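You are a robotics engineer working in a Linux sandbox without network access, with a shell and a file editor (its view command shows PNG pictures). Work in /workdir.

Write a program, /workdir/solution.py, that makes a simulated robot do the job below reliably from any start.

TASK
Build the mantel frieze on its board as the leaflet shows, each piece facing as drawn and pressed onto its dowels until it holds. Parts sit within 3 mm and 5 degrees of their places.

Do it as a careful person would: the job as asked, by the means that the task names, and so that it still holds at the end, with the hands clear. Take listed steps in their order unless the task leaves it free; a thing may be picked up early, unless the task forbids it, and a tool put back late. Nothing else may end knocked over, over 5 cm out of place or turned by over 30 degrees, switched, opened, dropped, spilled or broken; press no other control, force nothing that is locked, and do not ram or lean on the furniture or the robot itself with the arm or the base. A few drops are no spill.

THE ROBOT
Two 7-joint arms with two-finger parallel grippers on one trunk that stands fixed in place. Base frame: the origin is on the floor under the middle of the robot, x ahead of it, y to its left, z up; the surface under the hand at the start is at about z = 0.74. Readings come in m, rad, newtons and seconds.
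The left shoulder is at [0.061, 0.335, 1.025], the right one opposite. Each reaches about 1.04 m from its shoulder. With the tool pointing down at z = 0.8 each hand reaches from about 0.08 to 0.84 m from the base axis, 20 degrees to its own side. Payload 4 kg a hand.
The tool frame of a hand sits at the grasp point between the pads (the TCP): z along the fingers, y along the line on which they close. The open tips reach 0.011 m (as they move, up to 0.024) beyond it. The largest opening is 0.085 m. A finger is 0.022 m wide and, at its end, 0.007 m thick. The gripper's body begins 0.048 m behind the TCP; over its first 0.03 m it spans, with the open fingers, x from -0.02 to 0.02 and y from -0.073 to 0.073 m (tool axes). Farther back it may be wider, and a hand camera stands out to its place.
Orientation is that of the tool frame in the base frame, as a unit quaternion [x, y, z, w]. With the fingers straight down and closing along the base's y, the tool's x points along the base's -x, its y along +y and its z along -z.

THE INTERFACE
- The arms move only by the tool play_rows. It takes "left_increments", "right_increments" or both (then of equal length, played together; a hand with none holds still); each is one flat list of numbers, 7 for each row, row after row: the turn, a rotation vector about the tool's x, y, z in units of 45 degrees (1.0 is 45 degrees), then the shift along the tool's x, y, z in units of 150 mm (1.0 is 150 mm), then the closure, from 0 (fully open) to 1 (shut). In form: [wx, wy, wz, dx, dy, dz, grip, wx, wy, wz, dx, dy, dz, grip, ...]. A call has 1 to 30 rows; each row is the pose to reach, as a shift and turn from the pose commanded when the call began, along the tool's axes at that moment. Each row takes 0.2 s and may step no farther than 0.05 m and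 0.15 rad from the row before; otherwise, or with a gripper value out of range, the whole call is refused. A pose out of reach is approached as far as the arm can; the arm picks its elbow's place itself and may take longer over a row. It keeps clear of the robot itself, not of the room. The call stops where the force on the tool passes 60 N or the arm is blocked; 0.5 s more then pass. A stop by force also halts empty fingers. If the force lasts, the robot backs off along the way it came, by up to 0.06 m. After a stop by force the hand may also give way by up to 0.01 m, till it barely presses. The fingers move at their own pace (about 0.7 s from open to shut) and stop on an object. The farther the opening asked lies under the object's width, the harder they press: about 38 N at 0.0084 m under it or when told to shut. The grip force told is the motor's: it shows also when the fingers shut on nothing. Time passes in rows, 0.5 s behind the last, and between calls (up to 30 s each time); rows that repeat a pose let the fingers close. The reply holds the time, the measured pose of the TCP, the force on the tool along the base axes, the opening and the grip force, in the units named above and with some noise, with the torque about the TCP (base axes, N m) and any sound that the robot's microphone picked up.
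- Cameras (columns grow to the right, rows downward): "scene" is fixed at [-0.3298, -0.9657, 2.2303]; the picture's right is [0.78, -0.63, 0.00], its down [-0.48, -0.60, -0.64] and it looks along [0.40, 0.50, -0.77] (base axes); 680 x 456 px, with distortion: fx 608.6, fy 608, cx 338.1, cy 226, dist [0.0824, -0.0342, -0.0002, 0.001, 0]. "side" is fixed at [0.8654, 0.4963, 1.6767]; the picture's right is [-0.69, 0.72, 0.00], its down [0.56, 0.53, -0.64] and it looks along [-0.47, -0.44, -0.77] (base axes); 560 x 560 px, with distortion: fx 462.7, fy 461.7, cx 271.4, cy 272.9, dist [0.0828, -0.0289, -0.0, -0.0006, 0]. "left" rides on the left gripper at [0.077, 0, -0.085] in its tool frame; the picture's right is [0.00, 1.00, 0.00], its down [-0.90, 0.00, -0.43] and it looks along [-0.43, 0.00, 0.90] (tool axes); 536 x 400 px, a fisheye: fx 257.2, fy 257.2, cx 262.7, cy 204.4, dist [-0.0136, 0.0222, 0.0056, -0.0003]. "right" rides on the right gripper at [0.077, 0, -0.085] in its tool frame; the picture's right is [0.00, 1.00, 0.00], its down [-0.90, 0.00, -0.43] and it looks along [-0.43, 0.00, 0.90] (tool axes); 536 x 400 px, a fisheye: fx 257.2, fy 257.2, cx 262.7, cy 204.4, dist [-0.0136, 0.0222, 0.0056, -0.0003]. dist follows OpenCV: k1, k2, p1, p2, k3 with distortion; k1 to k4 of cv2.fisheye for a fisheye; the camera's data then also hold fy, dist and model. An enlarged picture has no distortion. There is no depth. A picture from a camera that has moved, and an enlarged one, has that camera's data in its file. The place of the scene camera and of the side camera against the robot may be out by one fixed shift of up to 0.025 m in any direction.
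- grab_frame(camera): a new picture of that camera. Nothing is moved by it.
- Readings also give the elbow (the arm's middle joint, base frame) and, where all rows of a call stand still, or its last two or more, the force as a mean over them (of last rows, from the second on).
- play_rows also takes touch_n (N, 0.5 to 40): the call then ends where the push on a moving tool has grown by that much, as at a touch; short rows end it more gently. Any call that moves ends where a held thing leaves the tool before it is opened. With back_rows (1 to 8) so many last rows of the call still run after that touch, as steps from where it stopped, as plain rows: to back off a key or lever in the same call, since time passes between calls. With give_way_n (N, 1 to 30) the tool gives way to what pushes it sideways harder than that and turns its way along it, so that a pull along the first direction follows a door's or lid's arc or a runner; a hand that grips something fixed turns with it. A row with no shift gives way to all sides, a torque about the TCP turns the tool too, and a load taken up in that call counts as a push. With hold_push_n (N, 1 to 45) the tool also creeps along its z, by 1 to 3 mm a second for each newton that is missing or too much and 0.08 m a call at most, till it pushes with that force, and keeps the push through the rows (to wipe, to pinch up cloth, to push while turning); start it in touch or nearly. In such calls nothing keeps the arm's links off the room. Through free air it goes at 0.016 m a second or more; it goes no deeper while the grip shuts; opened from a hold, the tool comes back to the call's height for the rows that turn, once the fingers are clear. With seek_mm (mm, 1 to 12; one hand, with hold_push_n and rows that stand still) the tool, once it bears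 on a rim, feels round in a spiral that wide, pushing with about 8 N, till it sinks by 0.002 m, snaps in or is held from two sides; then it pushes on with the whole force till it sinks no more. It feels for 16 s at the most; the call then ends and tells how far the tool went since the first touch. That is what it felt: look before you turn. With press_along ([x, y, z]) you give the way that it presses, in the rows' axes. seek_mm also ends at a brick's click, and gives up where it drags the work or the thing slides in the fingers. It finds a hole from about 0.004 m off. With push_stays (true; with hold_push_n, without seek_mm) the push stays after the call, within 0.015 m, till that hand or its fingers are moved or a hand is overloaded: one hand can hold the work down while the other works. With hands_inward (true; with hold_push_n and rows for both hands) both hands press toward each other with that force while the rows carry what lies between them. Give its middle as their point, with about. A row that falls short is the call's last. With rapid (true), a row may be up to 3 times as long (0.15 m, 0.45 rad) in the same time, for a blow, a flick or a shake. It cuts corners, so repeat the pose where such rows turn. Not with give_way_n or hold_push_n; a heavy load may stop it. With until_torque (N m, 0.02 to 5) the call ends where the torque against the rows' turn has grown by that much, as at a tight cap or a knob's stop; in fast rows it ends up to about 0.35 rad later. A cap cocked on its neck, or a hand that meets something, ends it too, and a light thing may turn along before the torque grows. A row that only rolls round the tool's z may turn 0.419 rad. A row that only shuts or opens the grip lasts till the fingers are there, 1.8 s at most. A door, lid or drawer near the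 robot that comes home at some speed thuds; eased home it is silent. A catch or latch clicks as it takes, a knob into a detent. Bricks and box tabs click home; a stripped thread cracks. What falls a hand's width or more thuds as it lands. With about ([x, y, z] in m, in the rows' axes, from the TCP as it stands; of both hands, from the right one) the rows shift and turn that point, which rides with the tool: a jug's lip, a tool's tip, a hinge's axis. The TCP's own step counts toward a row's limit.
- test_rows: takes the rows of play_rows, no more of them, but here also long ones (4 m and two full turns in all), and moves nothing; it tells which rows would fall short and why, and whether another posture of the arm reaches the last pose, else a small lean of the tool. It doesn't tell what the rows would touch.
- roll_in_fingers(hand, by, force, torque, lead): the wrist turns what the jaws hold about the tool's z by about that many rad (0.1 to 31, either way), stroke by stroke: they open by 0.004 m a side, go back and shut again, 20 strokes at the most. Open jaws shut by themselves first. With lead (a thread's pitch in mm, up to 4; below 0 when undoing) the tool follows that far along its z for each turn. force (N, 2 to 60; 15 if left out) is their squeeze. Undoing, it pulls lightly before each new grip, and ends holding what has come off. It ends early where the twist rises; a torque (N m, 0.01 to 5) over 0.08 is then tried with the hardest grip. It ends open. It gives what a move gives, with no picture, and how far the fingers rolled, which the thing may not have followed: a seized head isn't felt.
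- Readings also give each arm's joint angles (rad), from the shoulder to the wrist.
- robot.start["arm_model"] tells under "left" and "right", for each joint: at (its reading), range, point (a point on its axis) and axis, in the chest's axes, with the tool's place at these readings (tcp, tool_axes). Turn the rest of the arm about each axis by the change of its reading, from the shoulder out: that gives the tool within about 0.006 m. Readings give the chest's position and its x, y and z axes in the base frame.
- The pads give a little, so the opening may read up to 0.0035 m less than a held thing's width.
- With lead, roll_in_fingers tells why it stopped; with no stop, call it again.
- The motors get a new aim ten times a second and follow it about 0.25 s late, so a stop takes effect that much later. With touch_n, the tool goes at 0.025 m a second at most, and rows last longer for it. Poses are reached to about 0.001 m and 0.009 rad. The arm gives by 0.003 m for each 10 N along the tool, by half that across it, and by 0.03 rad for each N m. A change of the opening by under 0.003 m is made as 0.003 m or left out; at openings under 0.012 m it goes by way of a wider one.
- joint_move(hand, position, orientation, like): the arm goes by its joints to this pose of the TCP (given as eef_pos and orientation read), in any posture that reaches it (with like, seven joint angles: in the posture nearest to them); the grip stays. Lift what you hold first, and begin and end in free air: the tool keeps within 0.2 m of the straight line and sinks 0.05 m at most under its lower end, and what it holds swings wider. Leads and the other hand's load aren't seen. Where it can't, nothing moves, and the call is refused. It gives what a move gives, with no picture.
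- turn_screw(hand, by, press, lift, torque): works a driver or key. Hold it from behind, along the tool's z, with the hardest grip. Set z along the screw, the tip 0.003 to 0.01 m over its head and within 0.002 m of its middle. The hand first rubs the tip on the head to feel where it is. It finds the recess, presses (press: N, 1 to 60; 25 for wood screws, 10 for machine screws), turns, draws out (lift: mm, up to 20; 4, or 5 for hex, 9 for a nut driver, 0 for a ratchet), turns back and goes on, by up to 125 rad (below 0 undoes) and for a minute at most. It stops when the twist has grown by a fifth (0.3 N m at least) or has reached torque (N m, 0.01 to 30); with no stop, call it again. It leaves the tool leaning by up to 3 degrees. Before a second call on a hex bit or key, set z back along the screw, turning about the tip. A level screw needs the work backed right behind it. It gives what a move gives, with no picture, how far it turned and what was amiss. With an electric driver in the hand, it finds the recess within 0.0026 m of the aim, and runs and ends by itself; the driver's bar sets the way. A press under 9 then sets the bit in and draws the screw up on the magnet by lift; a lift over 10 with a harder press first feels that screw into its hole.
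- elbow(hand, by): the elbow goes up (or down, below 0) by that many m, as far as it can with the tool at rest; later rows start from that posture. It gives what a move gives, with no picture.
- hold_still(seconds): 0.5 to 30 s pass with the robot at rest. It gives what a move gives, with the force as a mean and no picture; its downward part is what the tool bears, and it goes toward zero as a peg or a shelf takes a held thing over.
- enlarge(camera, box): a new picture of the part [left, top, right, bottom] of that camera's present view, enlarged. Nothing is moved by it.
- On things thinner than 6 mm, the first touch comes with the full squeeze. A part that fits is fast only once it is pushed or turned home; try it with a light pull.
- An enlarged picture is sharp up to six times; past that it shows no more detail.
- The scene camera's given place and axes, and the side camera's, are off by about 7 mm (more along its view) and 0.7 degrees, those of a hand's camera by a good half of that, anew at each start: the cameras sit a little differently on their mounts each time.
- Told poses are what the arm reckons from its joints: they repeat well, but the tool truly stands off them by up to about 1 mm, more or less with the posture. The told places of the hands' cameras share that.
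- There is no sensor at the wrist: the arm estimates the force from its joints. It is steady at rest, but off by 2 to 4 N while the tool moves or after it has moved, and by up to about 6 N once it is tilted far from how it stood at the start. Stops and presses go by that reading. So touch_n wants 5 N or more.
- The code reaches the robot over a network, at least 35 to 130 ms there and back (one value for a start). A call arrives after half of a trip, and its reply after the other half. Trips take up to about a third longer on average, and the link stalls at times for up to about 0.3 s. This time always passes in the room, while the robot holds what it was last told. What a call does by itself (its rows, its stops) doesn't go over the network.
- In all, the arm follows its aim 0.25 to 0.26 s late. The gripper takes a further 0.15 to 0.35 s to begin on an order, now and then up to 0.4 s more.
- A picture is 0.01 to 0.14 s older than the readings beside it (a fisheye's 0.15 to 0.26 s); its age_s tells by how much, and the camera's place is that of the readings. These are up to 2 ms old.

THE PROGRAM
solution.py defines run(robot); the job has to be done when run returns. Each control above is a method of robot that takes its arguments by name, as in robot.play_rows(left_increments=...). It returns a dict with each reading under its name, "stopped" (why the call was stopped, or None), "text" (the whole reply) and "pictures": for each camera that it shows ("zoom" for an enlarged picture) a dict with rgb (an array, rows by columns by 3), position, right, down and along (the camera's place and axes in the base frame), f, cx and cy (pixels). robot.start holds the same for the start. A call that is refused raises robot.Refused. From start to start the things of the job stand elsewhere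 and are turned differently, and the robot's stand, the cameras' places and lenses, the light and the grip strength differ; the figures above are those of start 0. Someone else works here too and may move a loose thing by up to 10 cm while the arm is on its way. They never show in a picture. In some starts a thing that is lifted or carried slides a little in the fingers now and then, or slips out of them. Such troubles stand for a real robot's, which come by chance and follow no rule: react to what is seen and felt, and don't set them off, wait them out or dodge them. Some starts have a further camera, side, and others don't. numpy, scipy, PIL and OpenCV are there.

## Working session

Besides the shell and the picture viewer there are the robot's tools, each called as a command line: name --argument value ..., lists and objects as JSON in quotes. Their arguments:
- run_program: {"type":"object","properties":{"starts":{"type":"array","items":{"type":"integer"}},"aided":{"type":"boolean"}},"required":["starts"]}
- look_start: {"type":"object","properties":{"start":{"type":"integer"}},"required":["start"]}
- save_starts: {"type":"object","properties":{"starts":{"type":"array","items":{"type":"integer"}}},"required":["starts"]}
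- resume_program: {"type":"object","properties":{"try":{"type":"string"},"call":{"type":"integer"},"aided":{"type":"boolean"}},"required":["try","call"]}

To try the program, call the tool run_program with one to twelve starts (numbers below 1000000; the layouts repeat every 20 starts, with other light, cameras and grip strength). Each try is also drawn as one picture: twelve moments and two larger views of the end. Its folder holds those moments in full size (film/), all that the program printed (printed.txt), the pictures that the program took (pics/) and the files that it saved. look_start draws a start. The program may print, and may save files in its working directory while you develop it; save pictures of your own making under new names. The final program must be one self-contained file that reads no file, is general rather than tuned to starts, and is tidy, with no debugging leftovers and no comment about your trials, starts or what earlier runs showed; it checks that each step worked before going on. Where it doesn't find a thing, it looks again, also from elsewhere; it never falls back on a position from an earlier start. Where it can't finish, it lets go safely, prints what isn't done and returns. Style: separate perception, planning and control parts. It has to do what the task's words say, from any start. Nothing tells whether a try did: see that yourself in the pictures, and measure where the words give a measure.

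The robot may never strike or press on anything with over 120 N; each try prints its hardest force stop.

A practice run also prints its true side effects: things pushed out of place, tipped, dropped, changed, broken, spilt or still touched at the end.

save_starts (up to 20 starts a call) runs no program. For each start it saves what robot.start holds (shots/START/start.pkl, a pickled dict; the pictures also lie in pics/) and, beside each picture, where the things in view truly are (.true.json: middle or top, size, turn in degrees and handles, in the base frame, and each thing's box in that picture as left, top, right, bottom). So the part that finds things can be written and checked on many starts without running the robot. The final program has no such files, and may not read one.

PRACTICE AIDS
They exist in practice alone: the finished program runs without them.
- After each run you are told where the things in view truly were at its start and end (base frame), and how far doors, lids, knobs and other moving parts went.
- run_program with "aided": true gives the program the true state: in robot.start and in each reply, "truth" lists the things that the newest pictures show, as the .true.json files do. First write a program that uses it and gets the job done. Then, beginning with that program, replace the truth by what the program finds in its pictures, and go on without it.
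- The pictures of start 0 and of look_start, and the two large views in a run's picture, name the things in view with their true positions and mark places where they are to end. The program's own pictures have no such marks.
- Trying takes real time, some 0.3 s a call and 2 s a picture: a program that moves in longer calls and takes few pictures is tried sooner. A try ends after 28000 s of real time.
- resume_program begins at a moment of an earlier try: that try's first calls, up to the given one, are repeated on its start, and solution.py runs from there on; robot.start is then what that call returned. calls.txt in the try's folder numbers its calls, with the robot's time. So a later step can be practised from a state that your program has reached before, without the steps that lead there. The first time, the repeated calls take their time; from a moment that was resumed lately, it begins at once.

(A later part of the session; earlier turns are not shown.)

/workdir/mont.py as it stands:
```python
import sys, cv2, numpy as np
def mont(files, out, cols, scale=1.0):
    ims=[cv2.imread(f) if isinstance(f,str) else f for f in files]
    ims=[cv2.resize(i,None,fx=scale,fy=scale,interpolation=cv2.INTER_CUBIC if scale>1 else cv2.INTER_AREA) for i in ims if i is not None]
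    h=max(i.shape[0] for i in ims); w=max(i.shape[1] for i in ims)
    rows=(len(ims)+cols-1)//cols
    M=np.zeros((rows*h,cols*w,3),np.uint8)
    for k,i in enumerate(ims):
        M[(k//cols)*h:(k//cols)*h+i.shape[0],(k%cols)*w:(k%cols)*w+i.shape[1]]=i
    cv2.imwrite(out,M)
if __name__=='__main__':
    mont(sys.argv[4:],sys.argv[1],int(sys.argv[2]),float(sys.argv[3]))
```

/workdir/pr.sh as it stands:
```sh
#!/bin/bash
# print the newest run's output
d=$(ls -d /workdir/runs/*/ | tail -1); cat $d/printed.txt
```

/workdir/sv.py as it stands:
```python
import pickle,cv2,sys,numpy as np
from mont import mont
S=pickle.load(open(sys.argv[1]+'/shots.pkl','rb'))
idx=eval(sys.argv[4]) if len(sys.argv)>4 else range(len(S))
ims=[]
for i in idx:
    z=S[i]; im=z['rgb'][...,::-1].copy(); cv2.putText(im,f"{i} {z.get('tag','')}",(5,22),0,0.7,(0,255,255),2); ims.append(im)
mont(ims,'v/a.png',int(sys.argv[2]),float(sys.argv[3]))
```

run_program --starts '[1]'

```text
start 1: the program ran to its end; ended at 123 s after 77 calls; force stops 0; side effects: none; picture: runs/008_start1/film.png
truly, at the start (base frame, m): grooved block middle [0.501, 0.645, 0.748], turned -91.0 degrees; grooved block middle [0.55, 0.392, 0.748], turned -90.0 degrees; grooved block middle [0.738, 0.544, 0.748], turned 102.0 degrees; grooved block middle [0.745, 0.384, 0.748], turned -132.0 degrees; round rosette middle [0.409, 0.365, 0.747], turned 1.0 degrees; round rosette middle [0.654, 0.441, 0.747], turned -125.0 degrees; round rosette middle [0.6, 0.576, 0.747], turned 9.0 degrees; dark flat band middle [0.36, 0.075, 0.751], turned -89.0 degrees; toothed strip middle [0.581, -0.319, 0.748], turned 64.0 degrees; toothed strip middle [0.7, -0.191, 0.748], turned -123.0 degrees; toothed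 strip middle [0.427, -0.397, 0.748], turned -28.0 degrees; toothed strip middle [0.631, -0.171, 0.748], turned 6.0 degrees; rounded moulding middle [0.408, 0.08, 0.753], turned -91.0 degrees; tall block middle [0.574, -0.157, 0.747], turned -105.0 degrees; tall block middle [0.511, -0.21, 0.747], turned 176.0 degrees; tall block middle [0.503, -0.365, 0.747], turned 48.0 degrees
truly, at the end (base frame, m): grooved block middle [0.602, 0.28, 0.768], turned -90.0 degrees; grooved block middle [0.55, 0.392, 0.748], turned -90.0 degrees; grooved block middle [0.738, 0.544, 0.748], turned 102.0 degrees; grooved block middle [0.745, 0.384, 0.748], turned -132.0 degrees; round rosette middle [0.409, 0.365, 0.747], turned 1.0 degrees; round rosette middle [0.654, 0.441, 0.747], turned -125.0 degrees; round rosette middle [0.6, 0.576, 0.747], turned 9.0 degrees; dark flat band middle [0.36, 0.075, 0.751], turned -89.0 degrees; toothed strip middle [0.581, -0.319, 0.748], turned 64.0 degrees; toothed strip middle [0.7, -0.191, 0.748], turned -123.0 degrees; toothed strip middle [0.427, -0.397, 0.748], turned -28.0 degrees; toothed strip middle [0.631, -0.171, 0.748], turned 6.0 degrees; rounded moulding middle [0.408, 0.08, 0.753], turned -91.0 degrees; tall block middle [0.574, -0.157, 0.747], turned -105.0 degrees; tall block middle [0.511, -0.21, 0.747], turned 176.0 degrees; tall block middle [0.503, -0.365, 0.747], turned 48.0 degrees
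 in reach [0.501 0.645 0.82 ] 5.87762014124653
[np.float64(0.8080615107652371), np.float64(0.4786059111254315)] [501.06 645.71 740.21   0.03  -0.    -1.01]
down t 82.7 p [0.5013 0.646  0.7639] F [-0.32  0.82  0.08] T [0.01, -0.2, 0.16] w 0.0643 0.2 None {}
shut t 84.4 p [0.5012 0.646  0.7639] F [-0.5   0.74  0.22] T [0.0, -0.2, 0.16] w 0.0479 32.6 None {}
up t 86.1 p [0.5007 0.6457 0.8438] F [-0.29  0.42  0.  ] T [-0.01, -0.16, -0.11] w 0.0479 32.5 None {}
not in reach [0.6014 0.2803 0.8411] -6.263513612327852
in hand 0.6806917112119851 [-0.3  -0.09 -4.25  0.14  0.31  0.1 ]
board 0.9103179168683283 4 [ 0.01 -0.03  0.06 -0.04  0.02 -0.02]
11 t 104.9 p [0.6012 0.2807 0.7965] F [-0.09  1.31  0.24] T [-0.13, -0.19, 0.0] w 0.0479 32.8 None {}
8 [ 0.05 -0.52  8.29  0.28 -0.14  0.02] t 106.0 p [0.6016 0.2798 0.7936] F [0.06 1.34 0.73] T [-0.13, -0.14, 0.04] w 0.0479 32.8 None {}
6 [ 0.25 -0.42  5.89  0.28 -0.14  0.02] t 107.2 p [0.6018 0.2799 0.7912] F [0.25 1.26 0.78] T [-0.18, -0.07, 0.11] w 0.0479 33.0 None {}
4 [ 0.05 -0.32  3.79  0.28 -0.14  0.02] t 108.4 p [0.6016 0.28   0.7891] F [0.23 1.59 0.7 ] T [-0.24, -0.01, 0.0] w 0.0479 32.3 None {}
2 [ 0.05 -0.22  1.79  0.28 -0.14  0.02] t 109.5 p [0.6016 0.2801 0.7871] F [0.13 1.95 0.92] T [-0.3, 0.0, -0.03] w 0.0479 32.7 None {}
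0 [ 0.29 -0.22  1.59  0.28 -0.03  0.02] t 110.7 p [0.6019 0.2801 0.7869] F [-0.85  2.19  4.49] T [-0.31, 0.05, 0.0] w 0.0479 32.4 None {}
-2 [ 0.29 -0.22  1.59  0.28 -0.03  0.02] t 111.8 p [0.6019 0.2801 0.7869] F [-1.64  2.33  6.55] T [-0.37, 0.06, -0.01] w 0.0479 32.8 None {}
-4 [ 0.39 -0.22  1.59  0.28 -0.03  0.02] t 113.0 p [0.602  0.2801 0.7869] F [-2.81  2.63 10.02] T [-0.31, 0.13, -0.01] w 0.0479 32.9 None {}
-6 [ 0.39 -0.26  1.49  0.39 -0.03  0.02] t 114.2 p [0.602  0.28   0.7868] F [-3.97  2.88 13.47] T [-0.34, 0.16, 0.0] w 0.0479 32.6 None {}
-8 [ 0.39 -0.26  1.49  0.39 -0.03  0.02] t 115.3 p [0.602  0.28   0.7868] F [-5.21  3.18 16.99] T [-0.32, 0.19, -0.01] w 0.0479 32.8 None {}
-10 [ 0.39 -0.26  1.39  0.39 -0.03  0.02] t 116.5 p [0.602  0.28   0.7867] F [-6.49  3.45 20.52] T [-0.29, 0.16, -0.01] w 0.0479 33.0 None {}
0 t 117.7 p [0.6021 0.2801 0.7869] F [-1.26  2.4   5.39] T [-0.34, 0.02, -0.01] w 0.0479 32.6 None {}
pull t 118.9 p [0.6021 0.2801 0.787 ] F [0.08 2.09 1.55] T [-0.36, 0.05, 0.0] w 0.0479 32.4 None {}
0 t 120.0 p [0.6021 0.2801 0.7869] F [-0.77  2.31  4.26] T [-0.34, 0.01, 0.0] w 0.0479 32.9 None {}
after 0.7205243381256725 [ 0.37 -0.5   1.61  0.17 -0.09  0.07]
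```

```bash
cd /workdir; ./pr.sh | head -26; python3 sv.py runs/008_start1 4 0.9
```

```text
0 0 0.85 [-0.41 -0.03  3.53 -0.28  0.08  0.17] [1.065 2.684] [0.5653 1.0505 2.7603]
80 -15 0.97 [ 1.16  0.5   3.48 -0.3  -0.3   0.23] [1.087 1.742] [0.5857 1.0844 1.6945]
170 0 0.76 [ 0.9   1.8   2.37  0.24 -0.27  0.2 ] [1.131 0.134] [ 0.6041  1.1406 -0.2035]
not in reach [0.6417 0.1293 0.8681] -2.9663739500043595
0 -25 0.93 [ 0.51 -0.05  2.84 -0.24  0.07  0.29] [2.046 2.641] [0.7363 2.1106 2.6642]
0 22 0.68 [-1.69 -0.4   3.11 -0.27  0.35  0.09] [0.433 2.065] [0.437  0.5472 1.8535]
left mount [ 0.19 -1.22  2.25 -0.21  0.22  0.19] board [609.43 100.33 757.63   0.01  -0.03   0.11] 0.540316842746628
    [ 0.08  0.14  0.07 -0.01 -0.1  -0.02]
    [-0.09 -0.15 -0.01 -0.05 -0.07 -0.02]
    [ 0.06  0.09 -0.02 -0.    0.02  0.02]
    [-0.    0.07 -0.18  0.01 -0.07  0.  ]
    [-0.25 -0.18  0.4   0.01  0.17  0.02]
0 0 0.87 [ 0.15  0.83  5.62  0.16 -0.56  0.17] [1.213 2.428] [0.6317 1.2041 2.4863]
80 -15 0.96 [ 0.88 -1.3   4.6  -0.14 -0.29  0.25] [1.098 1.407] [0.6223 1.0924 1.3592]
170 0 0.66 [-0.23 -1.22  5.42 -0.1   0.32  0.21] [ 1.328 -0.222] [ 0.6719  1.3338 -0.445 ]
not in reach [0.6422 0.071  0.8678] 2.966373263088461
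0 -25 0.94 [ 1.77 -0.17  4.83 -0.37 -0.39  0.24] [1.843 1.897] [0.7362 1.8672 1.9063]
0 22 0.68 [-1.36  1.17  5.7  -0.04 -0.31  0.17] [0.771 1.854] [0.5655 0.889  1.6694]
right mount [-0.69 -0.54  3.38  0.38 -0.09  0.08] board [609.5   99.4  758.62   0.05  -0.06   0.1 ] 0.6549477831086045
    [ 0.08 -0.09 -0.02  0.07 -0.11 -0.04]
    [-0.15 -0.07  0.11  0.17 -0.1   0.05]
    [ 0.13 -0.05  0.1  -0.03  0.01  0.  ]
    [-0.    0.22 -0.21 -0.23  0.01  0.05]
    [-0.18  0.06  0.4  -0.03  0.12 -0.05]
not in reach [0.501 0.645 0.82 ] 5.87762014124653
[np.float64(0.8080615107652371), np.float64(0.4786059111254315)] [501.06 645.71 740.21   0.03  -0.    -1.01]
```

View /workdir/v/a.png

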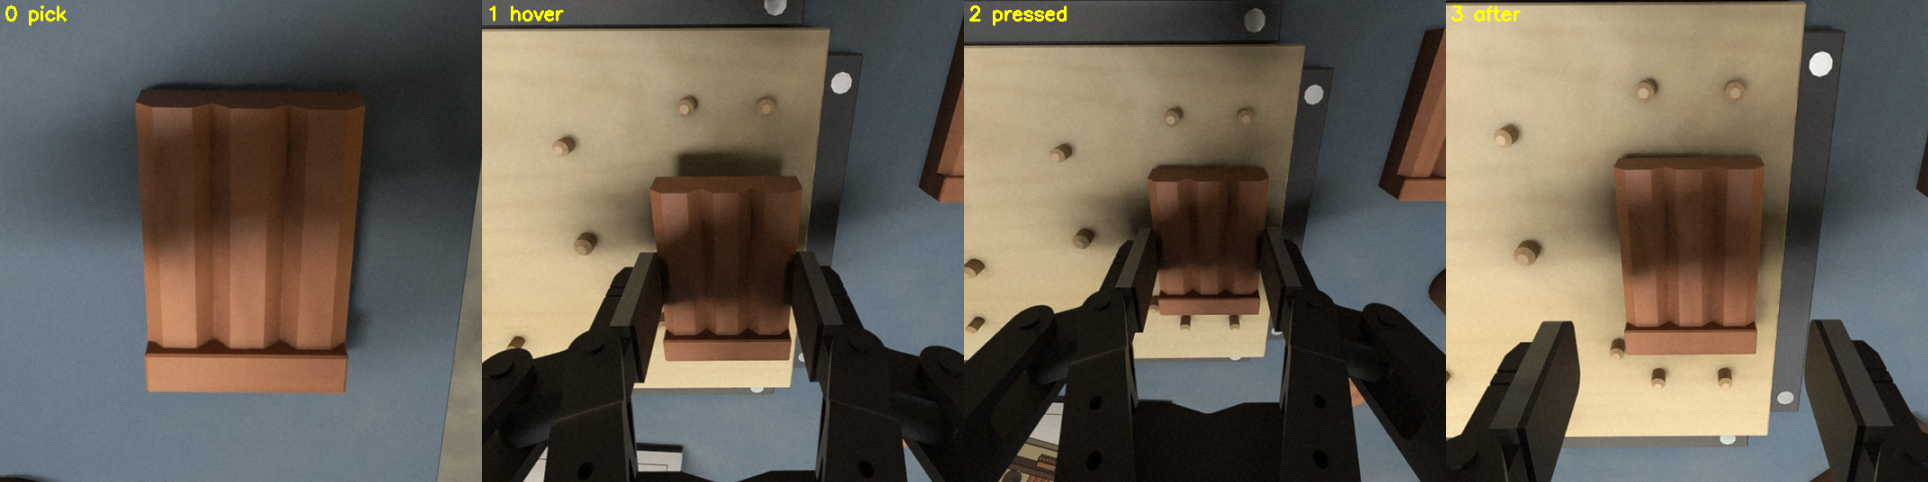

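```bash
cd /workdir && ls && wc -l src/*.py *.py && cat src/00_head.py src/10_geometry.py src/20_parts.py
```

```text
__pycache__
ba.py
ba2.py
build.sh
dev.py
dims.py
dims2.py
e1.py
e2.py
e3.py
e4.py
e5.py
e6.py
mont.py
pics
pr.sh
runs
shots
solution.py
src
start0
sv.py
top.py
v
xl2.py
xlib.py
    9 src/00_head.py
  151 src/10_geometry.py
  160 src/20_parts.py
  130 src/30_fit.py
   76 src/32_board.py
   26 src/34_calibrate.py
   56 src/40_reach.py
  108 src/60_control.py
   50 ba.py
   54 ba2.py
   14 dev.py
   73 dims.py
   28 dims2.py
   10 e1.py
   25 e2.py
   19 e3.py
   16 e4.py
   18 e5.py
   35 e6.py
   12 mont.py
  783 solution.py
    8 sv.py
   18 top.py
   32 xl2.py
   53 xlib.py
 1964 total
import itertools

import cv2
import numpy as np
from scipy.optimize import least_squares
from scipy.spatial import ConvexHull
from scipy.spatial.transform import Rotation


# ======================================================================================
# Geometry: poses are 4 x 4 matrices, lengths are in metres
# ======================================================================================

MM = 0.001
DEG = np.pi / 180
EX, EY, EZ = np.eye(3)


def pose(rotation=np.eye(3), position=(0, 0, 0)):
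    out = np.eye(4)
    out[:3, :3], out[:3, 3] = rotation, position
    return out


def shift(x=0.0, y=0.0, z=0.0):
    return pose(position=(x, y, z))


def turn(axis, angle):
    return pose(cv2.Rodrigues(np.asarray(axis, float) * angle)[0])


def inverse(a):
    return pose(a[:3, :3].T, -a[:3, :3].T @ a[:3, 3])


def apply(a, points):
    return np.asarray(points) @ a[:3, :3].T + a[:3, 3]


def unit(v):
    return v / (np.linalg.norm(v, axis=-1, keepdims=True) + 1e-12)


def rotation_vector(a):
    return Rotation.from_matrix(a[:3, :3]).as_rotvec()


def from_twist(twist):
    """Pose from a shift (first three) and a rotation vector (last three)."""
    return pose(cv2.Rodrigues(np.asarray(twist[3:], float))[0], twist[:3])


def to_twist(a):
    return np.r_[a[:3, 3], rotation_vector(a)]


def heading(a):
    """Turn of a frame's x axis about the vertical."""
    return np.arctan2(a[1, 0], a[0, 0])


def wrap(angle):
    return (angle + np.pi) % (2 * np.pi) - np.pi


def lean(a):
    """Angle between a frame's z axis and the vertical, whichever way the axis points."""
    return np.arccos(min(1.0, abs(a[2, 2])))


class Convex:
    """Convex solid given by its corner points."""

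    def __init__(self, corners):
        self.corners = np.asarray(corners, float)
        planes = ConvexHull(self.corners).equations
        self.planes = planes[np.unique(planes.round(5) + 0.0, axis=0, return_index=True)[1]]

    def distance(self, points):
        """Lower bound of the distance to the solid, negative inside."""
        return (points @ self.planes[:, :3].T + self.planes[:, 3]).max(-1)

    def hides(self, eye, points, margin=0.0):
        """Which points cannot be seen from the eye; the solid is grown by the margin."""
        at_eye = self.planes[:, :3] @ eye + self.planes[:, 3] - margin
        rate = (points - eye) @ self.planes[:, :3].T
        rate[np.abs(rate) < 1e-12] = 1e-12
        crossing = -at_eye / rate
        enter = np.where(rate < 0, crossing, 0.0).max(1)
        leave = np.where(rate > 0, crossing, 1.0).min(1)
        return enter < leave


def box_corners(low, high):
    return np.array(list(itertools.product(*zip(low, high))), float)


class Shape:
    """Rigid body made of convex solids, with points sampled along the edges a camera can see."""

    SPACING = 1.2 * MM
    CREASE = 24 * DEG

    def __init__(self):
        self.solids = []
        self.edges = np.zeros((0, 13))      # point, direction, two face normals, is a crease

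    def add_edge(self, a, b, normal1, normal2, crease=None, spacing=SPACING):
        count = max(1, int(round(np.linalg.norm(b - a) / spacing)))
        along = (np.arange(count)[:, None] + 0.5) / count
        if crease is None:
            crease = normal1 @ normal2 < np.cos(self.CREASE)
        rest = np.tile(np.r_[unit(b - a), normal1, normal2, crease], (count, 1))
        self.edges = np.vstack([self.edges, np.c_[a + along * (b - a), rest]])

    def add_loft(self, rings, caps=(True, True), solid=True, spacing=SPACING):
        """Surface through rings of points that run anticlockwise about the first-to-last axis."""
        rings = np.asarray(rings, float)
        following = np.roll(rings, -1, 1)
        faces = unit(np.cross(following[:-1] - rings[1:], following[1:] - rings[:-1]))
        axis = unit(np.cross(rings[0], following[0]).sum(0))
        levels, count = rings.shape[:2]
        for k, i in itertools.product(range(levels), range(count)):
            if k < levels - 1:
                self.add_edge(rings[k, i], rings[k + 1, i], faces[k, i - 1], faces[k, i], None, spacing)
            if (k > 0 or caps[0]) and (k < levels - 1 or caps[1]):
                below = faces[k - 1, i] if k > 0 else -axis
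                above = faces[k, i] if k < levels - 1 else axis
                self.add_edge(rings[k, i], following[k, i], below, above, None, spacing)
        if solid:
            self.solids.append(Convex(rings.reshape(-1, 3)))

    @property
    def corners(self):
        return np.vstack([solid.corners for solid in self.solids])

    def visible_edges(self, eye):
        """Edge points and directions seen from the eye (all in the shape's own frame)."""
        points = self.edges[:, :3]
        sight = eye - points
        front1 = (sight * self.edges[:, 6:9]).sum(1) > 0
        front2 = (sight * self.edges[:, 9:12]).sum(1) > 0
        edges = self.edges[(front1 != front2) | (front1 & (self.edges[:, 12] > 0))]
        for solid in self.solids:
            edges = edges[~solid.hides(eye, edges[:, :3], -0.1 * MM)]
        return edges[:, :3], edges[:, 3:6]


def circle(radius, count=24):
    angles = np.arange(count) * 2 * np.pi / count
    return radius * np.c_[np.cos(angles), np.sin(angles)]


def ring(outline, axis, level):
    """A plane outline (mm) as points in space, at the given level (mm) along axis 0, 1 or 2."""
    points = np.c_[np.full(len(outline), level), np.asarray(outline, float)]
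    return np.roll(points, axis, 1) * MM


# ======================================================================================
# The kit and the leaflet (sizes in mm).  The board's frame lies in the middle of its face,
# x toward the cornice, y along the frieze, z up.  A piece's frame lies in its underside,
# between its dowel holes, and is parallel to the board's when the piece is in its place.
# ======================================================================================

BOARD_HALF = np.array([89.0, 215.0])
BOARD_THICKNESS = 16.0
DOWEL_HEIGHT = 8.1
THICK_DOWEL, THIN_DOWEL = 3.8, 2.85
COLUMNS = (180.0, 60.0, -60.0, -180.0)


def rectangle(half_a, half_b, middle=0.0):
    return np.array([(-1, -1), (1, -1), (1, 1), (-1, 1)]) * (half_a, half_b) + (middle, 0)


def add_bevelled_bar(shape, half_x, height, bevel, middle=0.0):
    outline = rectangle(half_x, 24, middle)
    top = rectangle(half_x - bevel, 24 - bevel, middle)
    shape.add_loft([ring(outline, 2, 0), ring(outline, 2, height - bevel), ring(top, 2, height)])


def grooved_block_shape():
    shape, outline = Shape(), [(-24, 0), (24, 0)]
    for y in (16, 0, -16):
        ridge = [(y + 8, 10.5), (y + 4, 14), (y - 4, 14)]
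        outline += ridge
        section = [(y - 8, 0), (y + 8, 0), *ridge, (y - 8, 10.5)]
        shape.solids.append(Convex(np.vstack([ring(section, 0, -35), ring(section, 0, 24)])))
    outline.append((-24, 10.5))
    shape.add_loft([ring(outline, 0, -35), ring(outline, 0, 24)], caps=(True, False), solid=False)
    add_bevelled_bar(shape, 5.5, 17, 0.5, middle=29.5)
    x, y, z = shape.edges[:, :3].T / MM
    shape.edges = shape.edges[(np.abs(x - 24) > 0.01) | (z > 10.5)]     # the cap has no seam
    return shape


def rosette_shape():
    shape = Shape()
    section = [(21, 0), (21, 10.4), (19.5, 13), (17.5, 13), (15.5, 10), (12.5, 10), (10.8, 12.5),
               (9, 12.5), (7, 10.3), (5, 13.3)]
    rings = [ring(circle(radius, 32), 2, z) for radius, z in section]
    shape.add_loft(rings, solid=False)
    shape.solids.append(Convex(np.vstack([rings[0], ring(circle(21, 32), 2, 10)])))
    shoulder = np.abs(shape.edges[:, 2] - 10.4 * MM) < 0.01 * MM
    shape.edges[shoulder, 12] = 0       # rounded: it only shows in outline
    return shape


def toothed_strip_shape():
    shape = Shape()
    add_bevelled_bar(shape, 6.5, 16, 0.7)
    for y in np.arange(-20, 21, 8):
        shape.add_loft([ring(circle(3.55, 16) + (y, 11.5), 0, -16.5),
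                        ring(circle(2.2, 16) + (y, 11.5), 0, -6.5)], caps=(True, False))
    return shape


def tall_block_shape():
    shape = Shape()
    outline = [(-24, 0), (24, 0), (24, 31), (21, 34), (-21, 34), (-24, 31)]
    shape.add_loft([ring(outline, 0, -7), ring(outline, 0, 7)])
    return shape


def strip_shape(top):
    """A long strip, from the (x, z) points of its upper side in order of rising x."""
    shape, length = Shape(), BOARD_HALF[1]
    outline = [(0, top[0][0])] + [(z, x) for x, z in top] + [(0, top[-1][0])]
    shape.add_loft([ring(outline, 1, -length), ring(outline, 1, length)], solid=False)
    for (x0, z0), (x1, z1) in zip(top, top[1:]):
        if x1 > x0:
            section = [(0, x0), (0, x1), (z0, x0), (z1, x1)]
            shape.solids.append(Convex(np.vstack([ring(section, 1, -length), ring(section, 1, length)])))
    return shape


class Kind:
    """One kind of piece: its shape, its dowel holes, and the places it takes on the board."""

    def __init__(self, name, shape, boxes, holes, dowel, row, columns, turns=1, away=0):
        self.name, self.shape, self.dowel = name, shape, dowel
        self.boxes = np.array(boxes, float) * MM        # (low, high) corners; the first is gripped
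        self.low, self.high = self.boxes[:, 0].min(0), self.boxes[:, 1].max(0)
        self.middle = (self.low + self.high) / 2
        self.hull = Convex(np.vstack([shape.corners, shape.edges[:, :3]]))
        self.holes = np.array(holes, float)
        self.slots = [shift(row * MM, y * MM) for y in columns]
        self.turns = turns      # how many turns about its z look the same
        self.away = away        # along x, the side that is clear of neighbours when it goes on
        self.is_long = self.high[1] > 0.1
        for hole in self.holes:
            rim = ring(circle(dowel + 0.3, 16) + hole, 2, 0)
            for a, b in zip(rim, np.roll(rim, -1, 0)):
                shape.add_edge(a, b, -EZ, -EZ, True)


QUARTER_ROUND = [(4 - 12 * np.cos(a), 14 + 12 * np.sin(a)) for a in np.arange(7) * 15 * DEG]
CORNICE_TOP = [(-15, 38), (-3, 38), (-3, 40), (0, 40), (2, 43), (9, 47), (11, 52), (15, 52)]

GROOVED = Kind("grooved block", grooved_block_shape(),
               [((-35, -24, 0), (35, 24, 11)), ((-35, -24, 0), (35, 24, 14)), ((24, -24, 0), (35, 24, 17))],
               [(-18, 0), (18, 0)], THICK_DOWEL, -7.7, COLUMNS)
ROSETTE = Kind("rosette", rosette_shape(), [((-21, -21, 0), (21, 21, 11)), ((-21, -21, 0), (21, 21, 13.5))],
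               [(0, 0)], THICK_DOWEL, -7.7, (120, 0, -120), turns=24)
BAND = Kind("dark band", strip_shape([(-7, 21), (-6, 22), (6, 22), (7, 21)]), [((-7, -215, 0), (7, 215, 22))],
            [(0, -120), (0, 120)], THIN_DOWEL, -50.3, (0,), turns=2, away=-1)
TOOTHED = Kind("toothed strip", toothed_strip_shape(),
               [((-6.5, -24, 0), (6.5, 24, 16)), ((-16.5, -24, 8), (0, 24, 15))],
               [(0, -14), (0, 14)], THIN_DOWEL, -64.4, COLUMNS, away=-1)
MOULDING = Kind("rounded moulding", strip_shape(QUARTER_ROUND + [(8, 26)]), [((-8, -215, 0), (8, 215, 26))],
                [(0, -150), (0, 150)], THIN_DOWEL, 36.0, (0,), away=1)
TALL = Kind("tall block", tall_block_shape(), [((-7, -24, 0), (7, 24, 31)), ((-7, -24, 0), (7, 24, 34))],
            [(0, -14), (0, 14)], THIN_DOWEL, 51.6, COLUMNS, turns=2, away=1)
CORNICE = Kind("cornice", strip_shape(CORNICE_TOP), [((-15, -215, 0), (15, 215, 38)), ((0, -215, 0), (15, 215, 52))],
               [(0, -120), (0, 120)], THICK_DOWEL, 74.2, (0,), away=1)

LEAFLET_ORDER = (GROOVED, ROSETTE, BAND, TOOTHED, MOULDING, TALL, CORNICE)
SMALL_KINDS = tuple(kind for kind in LEAFLET_ORDER if not kind.is_long)
LONG_KINDS = tuple(kind for kind in LEAFLET_ORDER if kind.is_long)
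DOWELS = np.array([(*(slot[:2, 3] / MM + hole), kind.dowel)
                   for kind in LEAFLET_ORDER for slot in kind.slots for hole in kind.holes])


def board_outline():
    shape, corners = Shape(), ring(rectangle(*BOARD_HALF), 2, 0)
    for a, b in zip(corners, np.roll(corners, -1, 0)):
        shape.add_edge(a, b, EZ, unit(np.cross(b - a, EZ)), spacing=2.5 * MM)
    return shape


BOARD_OUTLINE = board_outline()


# The hand, in its tool frame.

MAX_OPENING = 0.0853


def finger_reach(opening):
    """How far the fingertips stand beyond the TCP: they swing on links as they close."""
    return np.sqrt(0.0575 ** 2 - (opening / 2 - 0.0055) ** 2) - 0.033


def hand_boxes(opening, slack=0.0):
    """(low, high) corners of boxes round the hand; the slack is room for the fingers to open by."""
    inner, outer, tip = opening / 2, (opening + slack) / 2, finger_reach(opening)
    boxes = []
    for thickness, back, front, half_width in ((0.0075, 0.018, 0, 0.011), (0.015, 0.040, 0.018, 0.011),
                                               (0.032, 0.075, 0.040, 0.020)):
        for near, far in ((inner, outer + thickness), (-outer - thickness, -inner)):
            boxes.append(((-half_width, near, tip - back), (half_width, far, tip - front)))
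    return np.array(boxes + [((-0.020, -0.073, -0.080), (0.020, 0.073, -0.048)),
                             ((-0.040, -0.045, -0.150), (0.040, 0.045, -0.065)),
                             ((0.030, -0.028, -0.135), (0.105, 0.028, -0.068)),
                             ((-0.075, -0.075, -0.220), (0.075, 0.075, -0.145)),
                             ((-0.055, -0.055, -0.360), (0.055, 0.055, -0.220))])
```

```bash
cd /workdir && cat src/30_fit.py src/32_board.py src/34_calibrate.py
```

```text
# ======================================================================================
# Perception, part 1: pictures, and fitting a shape's edges to them
# ======================================================================================

def told_camera_pose(picture):
    axes = np.column_stack([picture["right"], picture["down"], picture["along"]])
    return pose(Rotation.from_matrix(axes).as_matrix(), picture["position"])


class View:
    """An enlarged (pinhole) picture, with the camera's pose and the solids that may block it."""

    def __init__(self, picture, camera=None, blockers=()):
        self.rgb = picture["rgb"]
        self.f = float(picture["f"])
        self.centre = np.array([picture["cx"], picture["cy"]], float)
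        self.size = np.array(self.rgb.shape[1::-1])
        self.camera = told_camera_pose(picture) if camera is None else camera
        self.blockers = list(blockers)      # (pose, Convex, margin)
        self.smooth = cv2.GaussianBlur(self.rgb.astype(np.float32), (0, 0), 0.8)

    @property
    def eye(self):
        return self.camera[:3, 3]

    def project(self, points):
        local = apply(inverse(self.camera), points)
        return self.f * local[..., :2] / np.maximum(local[..., 2:], 1e-4) + self.centre

    def on_level(self, pixels, height):
        """Where the pixels' rays meet the horizontal plane at that height."""
        flat = (np.asarray(pixels, float) - self.centre) / self.f
        rays = np.concatenate([flat, np.ones_like(flat[..., :1])], -1) @ self.camera[:3, :3].T
        return self.eye + rays * (height - self.eye[2]) / np.minimum(rays[..., 2:], -1e-3)

    def shows(self, points, border=3, blockers=()):
        pixels = self.project(points)
        seen = ((pixels > border) & (pixels < self.size - 1 - border)).all(1)
        for place, solid, margin in itertools.chain(self.blockers, blockers):
            back = inverse(place)
            seen[seen] = ~solid.hides(apply(back, self.eye), apply(back, points[seen]), margin)
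        return seen

    def sample(self, pixels, image=None):
        pixels = pixels.astype(np.float32)
        return cv2.remap(self.smooth if image is None else image, pixels[..., 0], pixels[..., 1],
                         cv2.INTER_LINEAR, borderMode=cv2.BORDER_REPLICATE)


class EdgeMatches:
    """For each visible edge point of a shape, the nearest clear edge in one picture."""

    def __init__(self, view, shape, place, reach, blockers=(), limit=700):
        self.view = view
        points, directions = shape.visible_edges(apply(inverse(place), view.eye))
        seen = np.flatnonzero(view.shows(apply(place, points), reach + 3, blockers))
        if len(seen) > limit:
            seen = seen[np.linspace(0, len(seen) - 1, limit).astype(int)]
        self.points = points[seen]
        pixels = view.project(apply(place, self.points))
        along = view.project(apply(place, self.points + directions[seen] * 0.1 * MM)) - pixels
        along = unit(along)
        self.normals = np.c_[-along[:, 1], along[:, 0]]
        self.offsets, self.weights = np.zeros((2, len(seen)))
        if len(seen):
            self._search(pixels, along, reach)
        self.targets = (pixels * self.normals).sum(1) + self.offsets

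    def _search(self, pixels, along, reach):
        steps = np.arange(-reach - 2, reach + 3.0)
        lines = pixels[:, None] + steps[:, None] * self.normals[:, None]
        profile = sum(self.view.sample(lines + k * along[:, None]) for k in (-2, 0, 2)) / 3
        slope = np.linalg.norm(profile[:, 2:] - profile[:, :-2], axis=2)
        contrast = slope / (np.linalg.norm(profile[:, 1:-1], axis=2) + 60)
        before, here, after = slope[:, :-2], slope[:, 1:-1], slope[:, 2:]
        strength = np.minimum(contrast[:, 1:-1], 0.2) * ((here >= before) & (here > after))
        nearness = np.exp(-0.5 * (steps[2:-2] / (0.6 * reach)) ** 2)
        best = (np.sqrt(strength) * nearness * (strength > 0.02)).argmax(1)
        at = np.arange(len(best)), best
        bend = np.minimum(before[at] - 2 * here[at] + after[at], -1e-6)
        self.offsets = steps[2:-2][best] + np.clip(0.5 * (before[at] - after[at]) / bend, -0.5, 0.5)
        self.weights = np.clip((strength[at] - 0.02) / 0.06, 0, 1)

    def linearise(self, place):
        """Pixel errors, and their derivatives by a twist in the shape's own frame."""
        relative = inverse(self.view.camera) @ place
        local = apply(relative, self.points)
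        flat = local[:, :2] / local[:, 2:]
        errors = ((self.view.f * flat + self.view.centre) * self.normals).sum(1) - self.targets
        slope = np.c_[self.normals, -(self.normals * flat).sum(1)] * self.view.f / local[:, 2:]
        slope = slope @ relative[:3, :3]
        return errors, np.c_[slope, np.cross(self.points, slope)]


class Fit:
    """Pose fitted to pictures from a first guess.

    match(pose, reach) gives the matches for one round. The spread holds the standard
    deviations of the guess, as a twist in the frame 'about' (its own frame by default)."""

    PIXEL_NOISE = 1.5

    def __init__(self, match, guess, spread, reaches, about=None):
        self.pose = guess.copy()
        frame = np.eye(4) if about is None else inverse(about) @ guess
        lever = np.cross(frame[:3, 3], frame[:3, :3].T).T
        adjoint = np.block([[frame[:3, :3], lever], [np.zeros((3, 3)), frame[:3, :3]]])
        scaled = adjoint / np.asarray(spread, float)[:, None]
        prior = scaled.T @ scaled
        for reach in reaches:
            self.matches = match(self.pose, reach)
            weights = np.concatenate([m.weights for m in self.matches])
            for scale in (0.6 * reach, 0.35 * reach, 0.25 * reach):
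                errors, slopes = map(np.concatenate,
                                     zip(*[m.linearise(self.pose) for m in self.matches]))
                trust = weights / (1 + (errors / scale) ** 2) ** 2 / self.PIXEL_NOISE ** 2
                self.information = slopes.T @ (slopes * trust[:, None])
                pull = slopes.T @ (trust * errors) + prior @ to_twist(inverse(guess) @ self.pose)
                self.pose = self.pose @ from_twist(-np.linalg.solve(self.information + prior, pull))
        self.covariance = np.linalg.inv(self.information + prior)
        self.agreement = np.minimum(weights, 1) * np.exp(-0.5 * errors ** 2)
        self.support = self.agreement.sum() / max(len(errors), 1)


def fit_shape(views, shape, guess, spread, reaches=(14, 8, 5, 3, 3), about=None, blockers=(), limit=700):
    def match(place, reach):
        return [EdgeMatches(view, shape, place, reach, blockers, limit) for view in views]
    return Fit(match, guess, spread, reaches, about)


class DowelMatches:
    """Where the board's dowels show in one picture, found by matching a drawing of each."""

    GRID = 0.3          # mm a pixel, in a patch of the picture laid onto the board's face
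    SHADES = np.array([-0.6, 0.39, 0.17, -0.27])    # side, chamfer, top, shade round the foot

    def __init__(self, view, board, reach, blockers=()):
        self.view = view
        eye = apply(inverse(board), view.eye) / MM
        grey = view.rgb.astype(np.float32).mean(2)
        points, targets, weights = [], [], []
        self.count = 0
        for x, y, radius in DOWELS:
            outline = np.vstack([ring(circle(radius + 1.5, 6) + (x, y), 2, z) for z in (0, DOWEL_HEIGHT)])
            if not view.shows(apply(board, outline), 8, blockers).all():
                continue
            self.count += 1
            offset, score = self._locate(grey, board, np.array([x, y]), radius, eye, reach)
            if score > 0.55:
                foot = np.array([x, y, 0]) * MM
                points.append(foot)
                targets.append(view.project(apply(board, foot + np.r_[offset, 0] * MM)))
                weights.append(min(1.0, (score - 0.5) / 0.3))
        self.points = np.repeat(np.reshape(points, (-1, 3)), 2, 0)
        self.normals = np.tile(np.eye(2), (len(points), 1))
        self.targets = np.ravel(targets)
        self.weights = np.repeat(weights, 2) * 30.0     # a dowel is worth many edge points

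    linearise = EdgeMatches.linearise

    @staticmethod
    def _layers(grid, eye, radius):
        """Cover of a dowel's side, chamfer and top, and its shade, as seen against the board."""
        def discs(levels, radii):
            growth = eye[2] / (eye[2] - np.asarray(levels))
            middles = -eye[:2] * (growth[:, None] - 1)
            gaps = np.hypot(grid[..., :1] - middles[:, 0], grid[..., 1:] - middles[:, 1])
            return (gaps - radii * growth).min(-1)

        shoulder, tip = DOWEL_HEIGHT - 0.63 * radius, 0.52 * radius
        chamfer = discs(np.linspace(shoulder, DOWEL_HEIGHT, 4), np.linspace(radius, tip, 4))
        whole = np.minimum(discs(np.linspace(0, shoulder, 6), radius), chamfer)
        covers = [0.5 - 0.5 * np.tanh(gap / 0.45) for gap in (whole, chamfer, discs([DOWEL_HEIGHT], tip))]
        shade = np.exp(-np.maximum(discs([0], radius), 0) / 1.5) * (1 - covers[0])
        return np.stack(covers + [shade], -1)

    def _locate(self, grey, board, place, radius, eye, reach):
        eye = eye - np.r_[place, 0]
        tip = -eye[:2] * DOWEL_HEIGHT / (eye[2] - DOWEL_HEIGHT)
        half = np.ceil((np.abs(tip) / 2 + radius + 1.5) / self.GRID).astype(int)
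        extra = int(reach / self.GRID) + 1

        def grid(border):
            axes = [np.arange(-n - border, n + border + 1) * self.GRID for n in half]
            return np.stack(np.meshgrid(*axes), -1) + tip / 2

        def patch(points):
            flat = np.concatenate([points + place, np.zeros_like(points[..., :1])], -1) * MM
            return self.view.sample(self.view.project(apply(board, flat)), grey)

        inner = grid(0)
        layers = self._layers(inner, eye, radius)
        drawing = (layers @ self.SHADES).astype(np.float32)
        scores = cv2.matchTemplate(patch(grid(extra)), drawing, cv2.TM_CCOEFF_NORMED)
        offset = (np.array(cv2.minMaxLoc(scores)[3]) - extra) * self.GRID
        basis = np.c_[layers.reshape(-1, 4), np.ones(drawing.size), inner.reshape(-1, 2)]
        for _ in range(3):
            seen = patch(inner + offset).ravel()
            shades = np.linalg.lstsq(basis, seen, rcond=None)[0]
            slopes = np.stack(np.gradient(layers @ shades[:4], self.GRID)[::-1], -1).reshape(-1, 2)
            step = np.linalg.lstsq(np.c_[basis, slopes], seen, rcond=None)[0][-2:]
            offset = offset - np.clip(step, -0.4, 0.4)
        flat = seen - basis[:, 4:] @ shades[4:]
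        return offset, np.corrcoef(flat, drawing.ravel())[0, 1]


def fit_board(view, guess, spread, reaches, blockers=()):
    def match(place, reach):
        found = [DowelMatches(view, place, 0.4 * reach, blockers)]
        if reach < 10:
            found.append(EdgeMatches(view, BOARD_OUTLINE, place, reach, blockers))
        return found
    return Fit(match, guess, spread, reaches)


def solve_mount(views, fits, mount, board):
    """The camera's true pose on the hand, and the board's, from the board as fitted in each view."""
    arm_scatter = np.diag(np.repeat([0.25 * MM, 0.001], 3) ** 2)
    sightings = [(view.tool, inverse(view.camera) @ fit.pose,
                  np.linalg.cholesky(np.linalg.inv(fit.covariance + arm_scatter)).T)
                 for view, fit in zip(views, fits)]

    def misses(change):
        camera, place = mount @ from_twist(change[:6]), board @ from_twist(change[6:])
        return np.concatenate([weight @ to_twist(inverse(place) @ tool @ camera @ seen)
                               for tool, seen, weight in sightings]
                              + [change[:3] / (6 * MM), change[3:6] / 0.02, rotation_vector(place)[:2] / 0.002])

    change = least_squares(misses, np.zeros(12), x_scale=MM, loss="soft_l1", f_scale=2).x
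    return mount @ from_twist(change[:6]), board @ from_twist(change[6:]), np.sqrt(np.mean(misses(change) ** 2))
```

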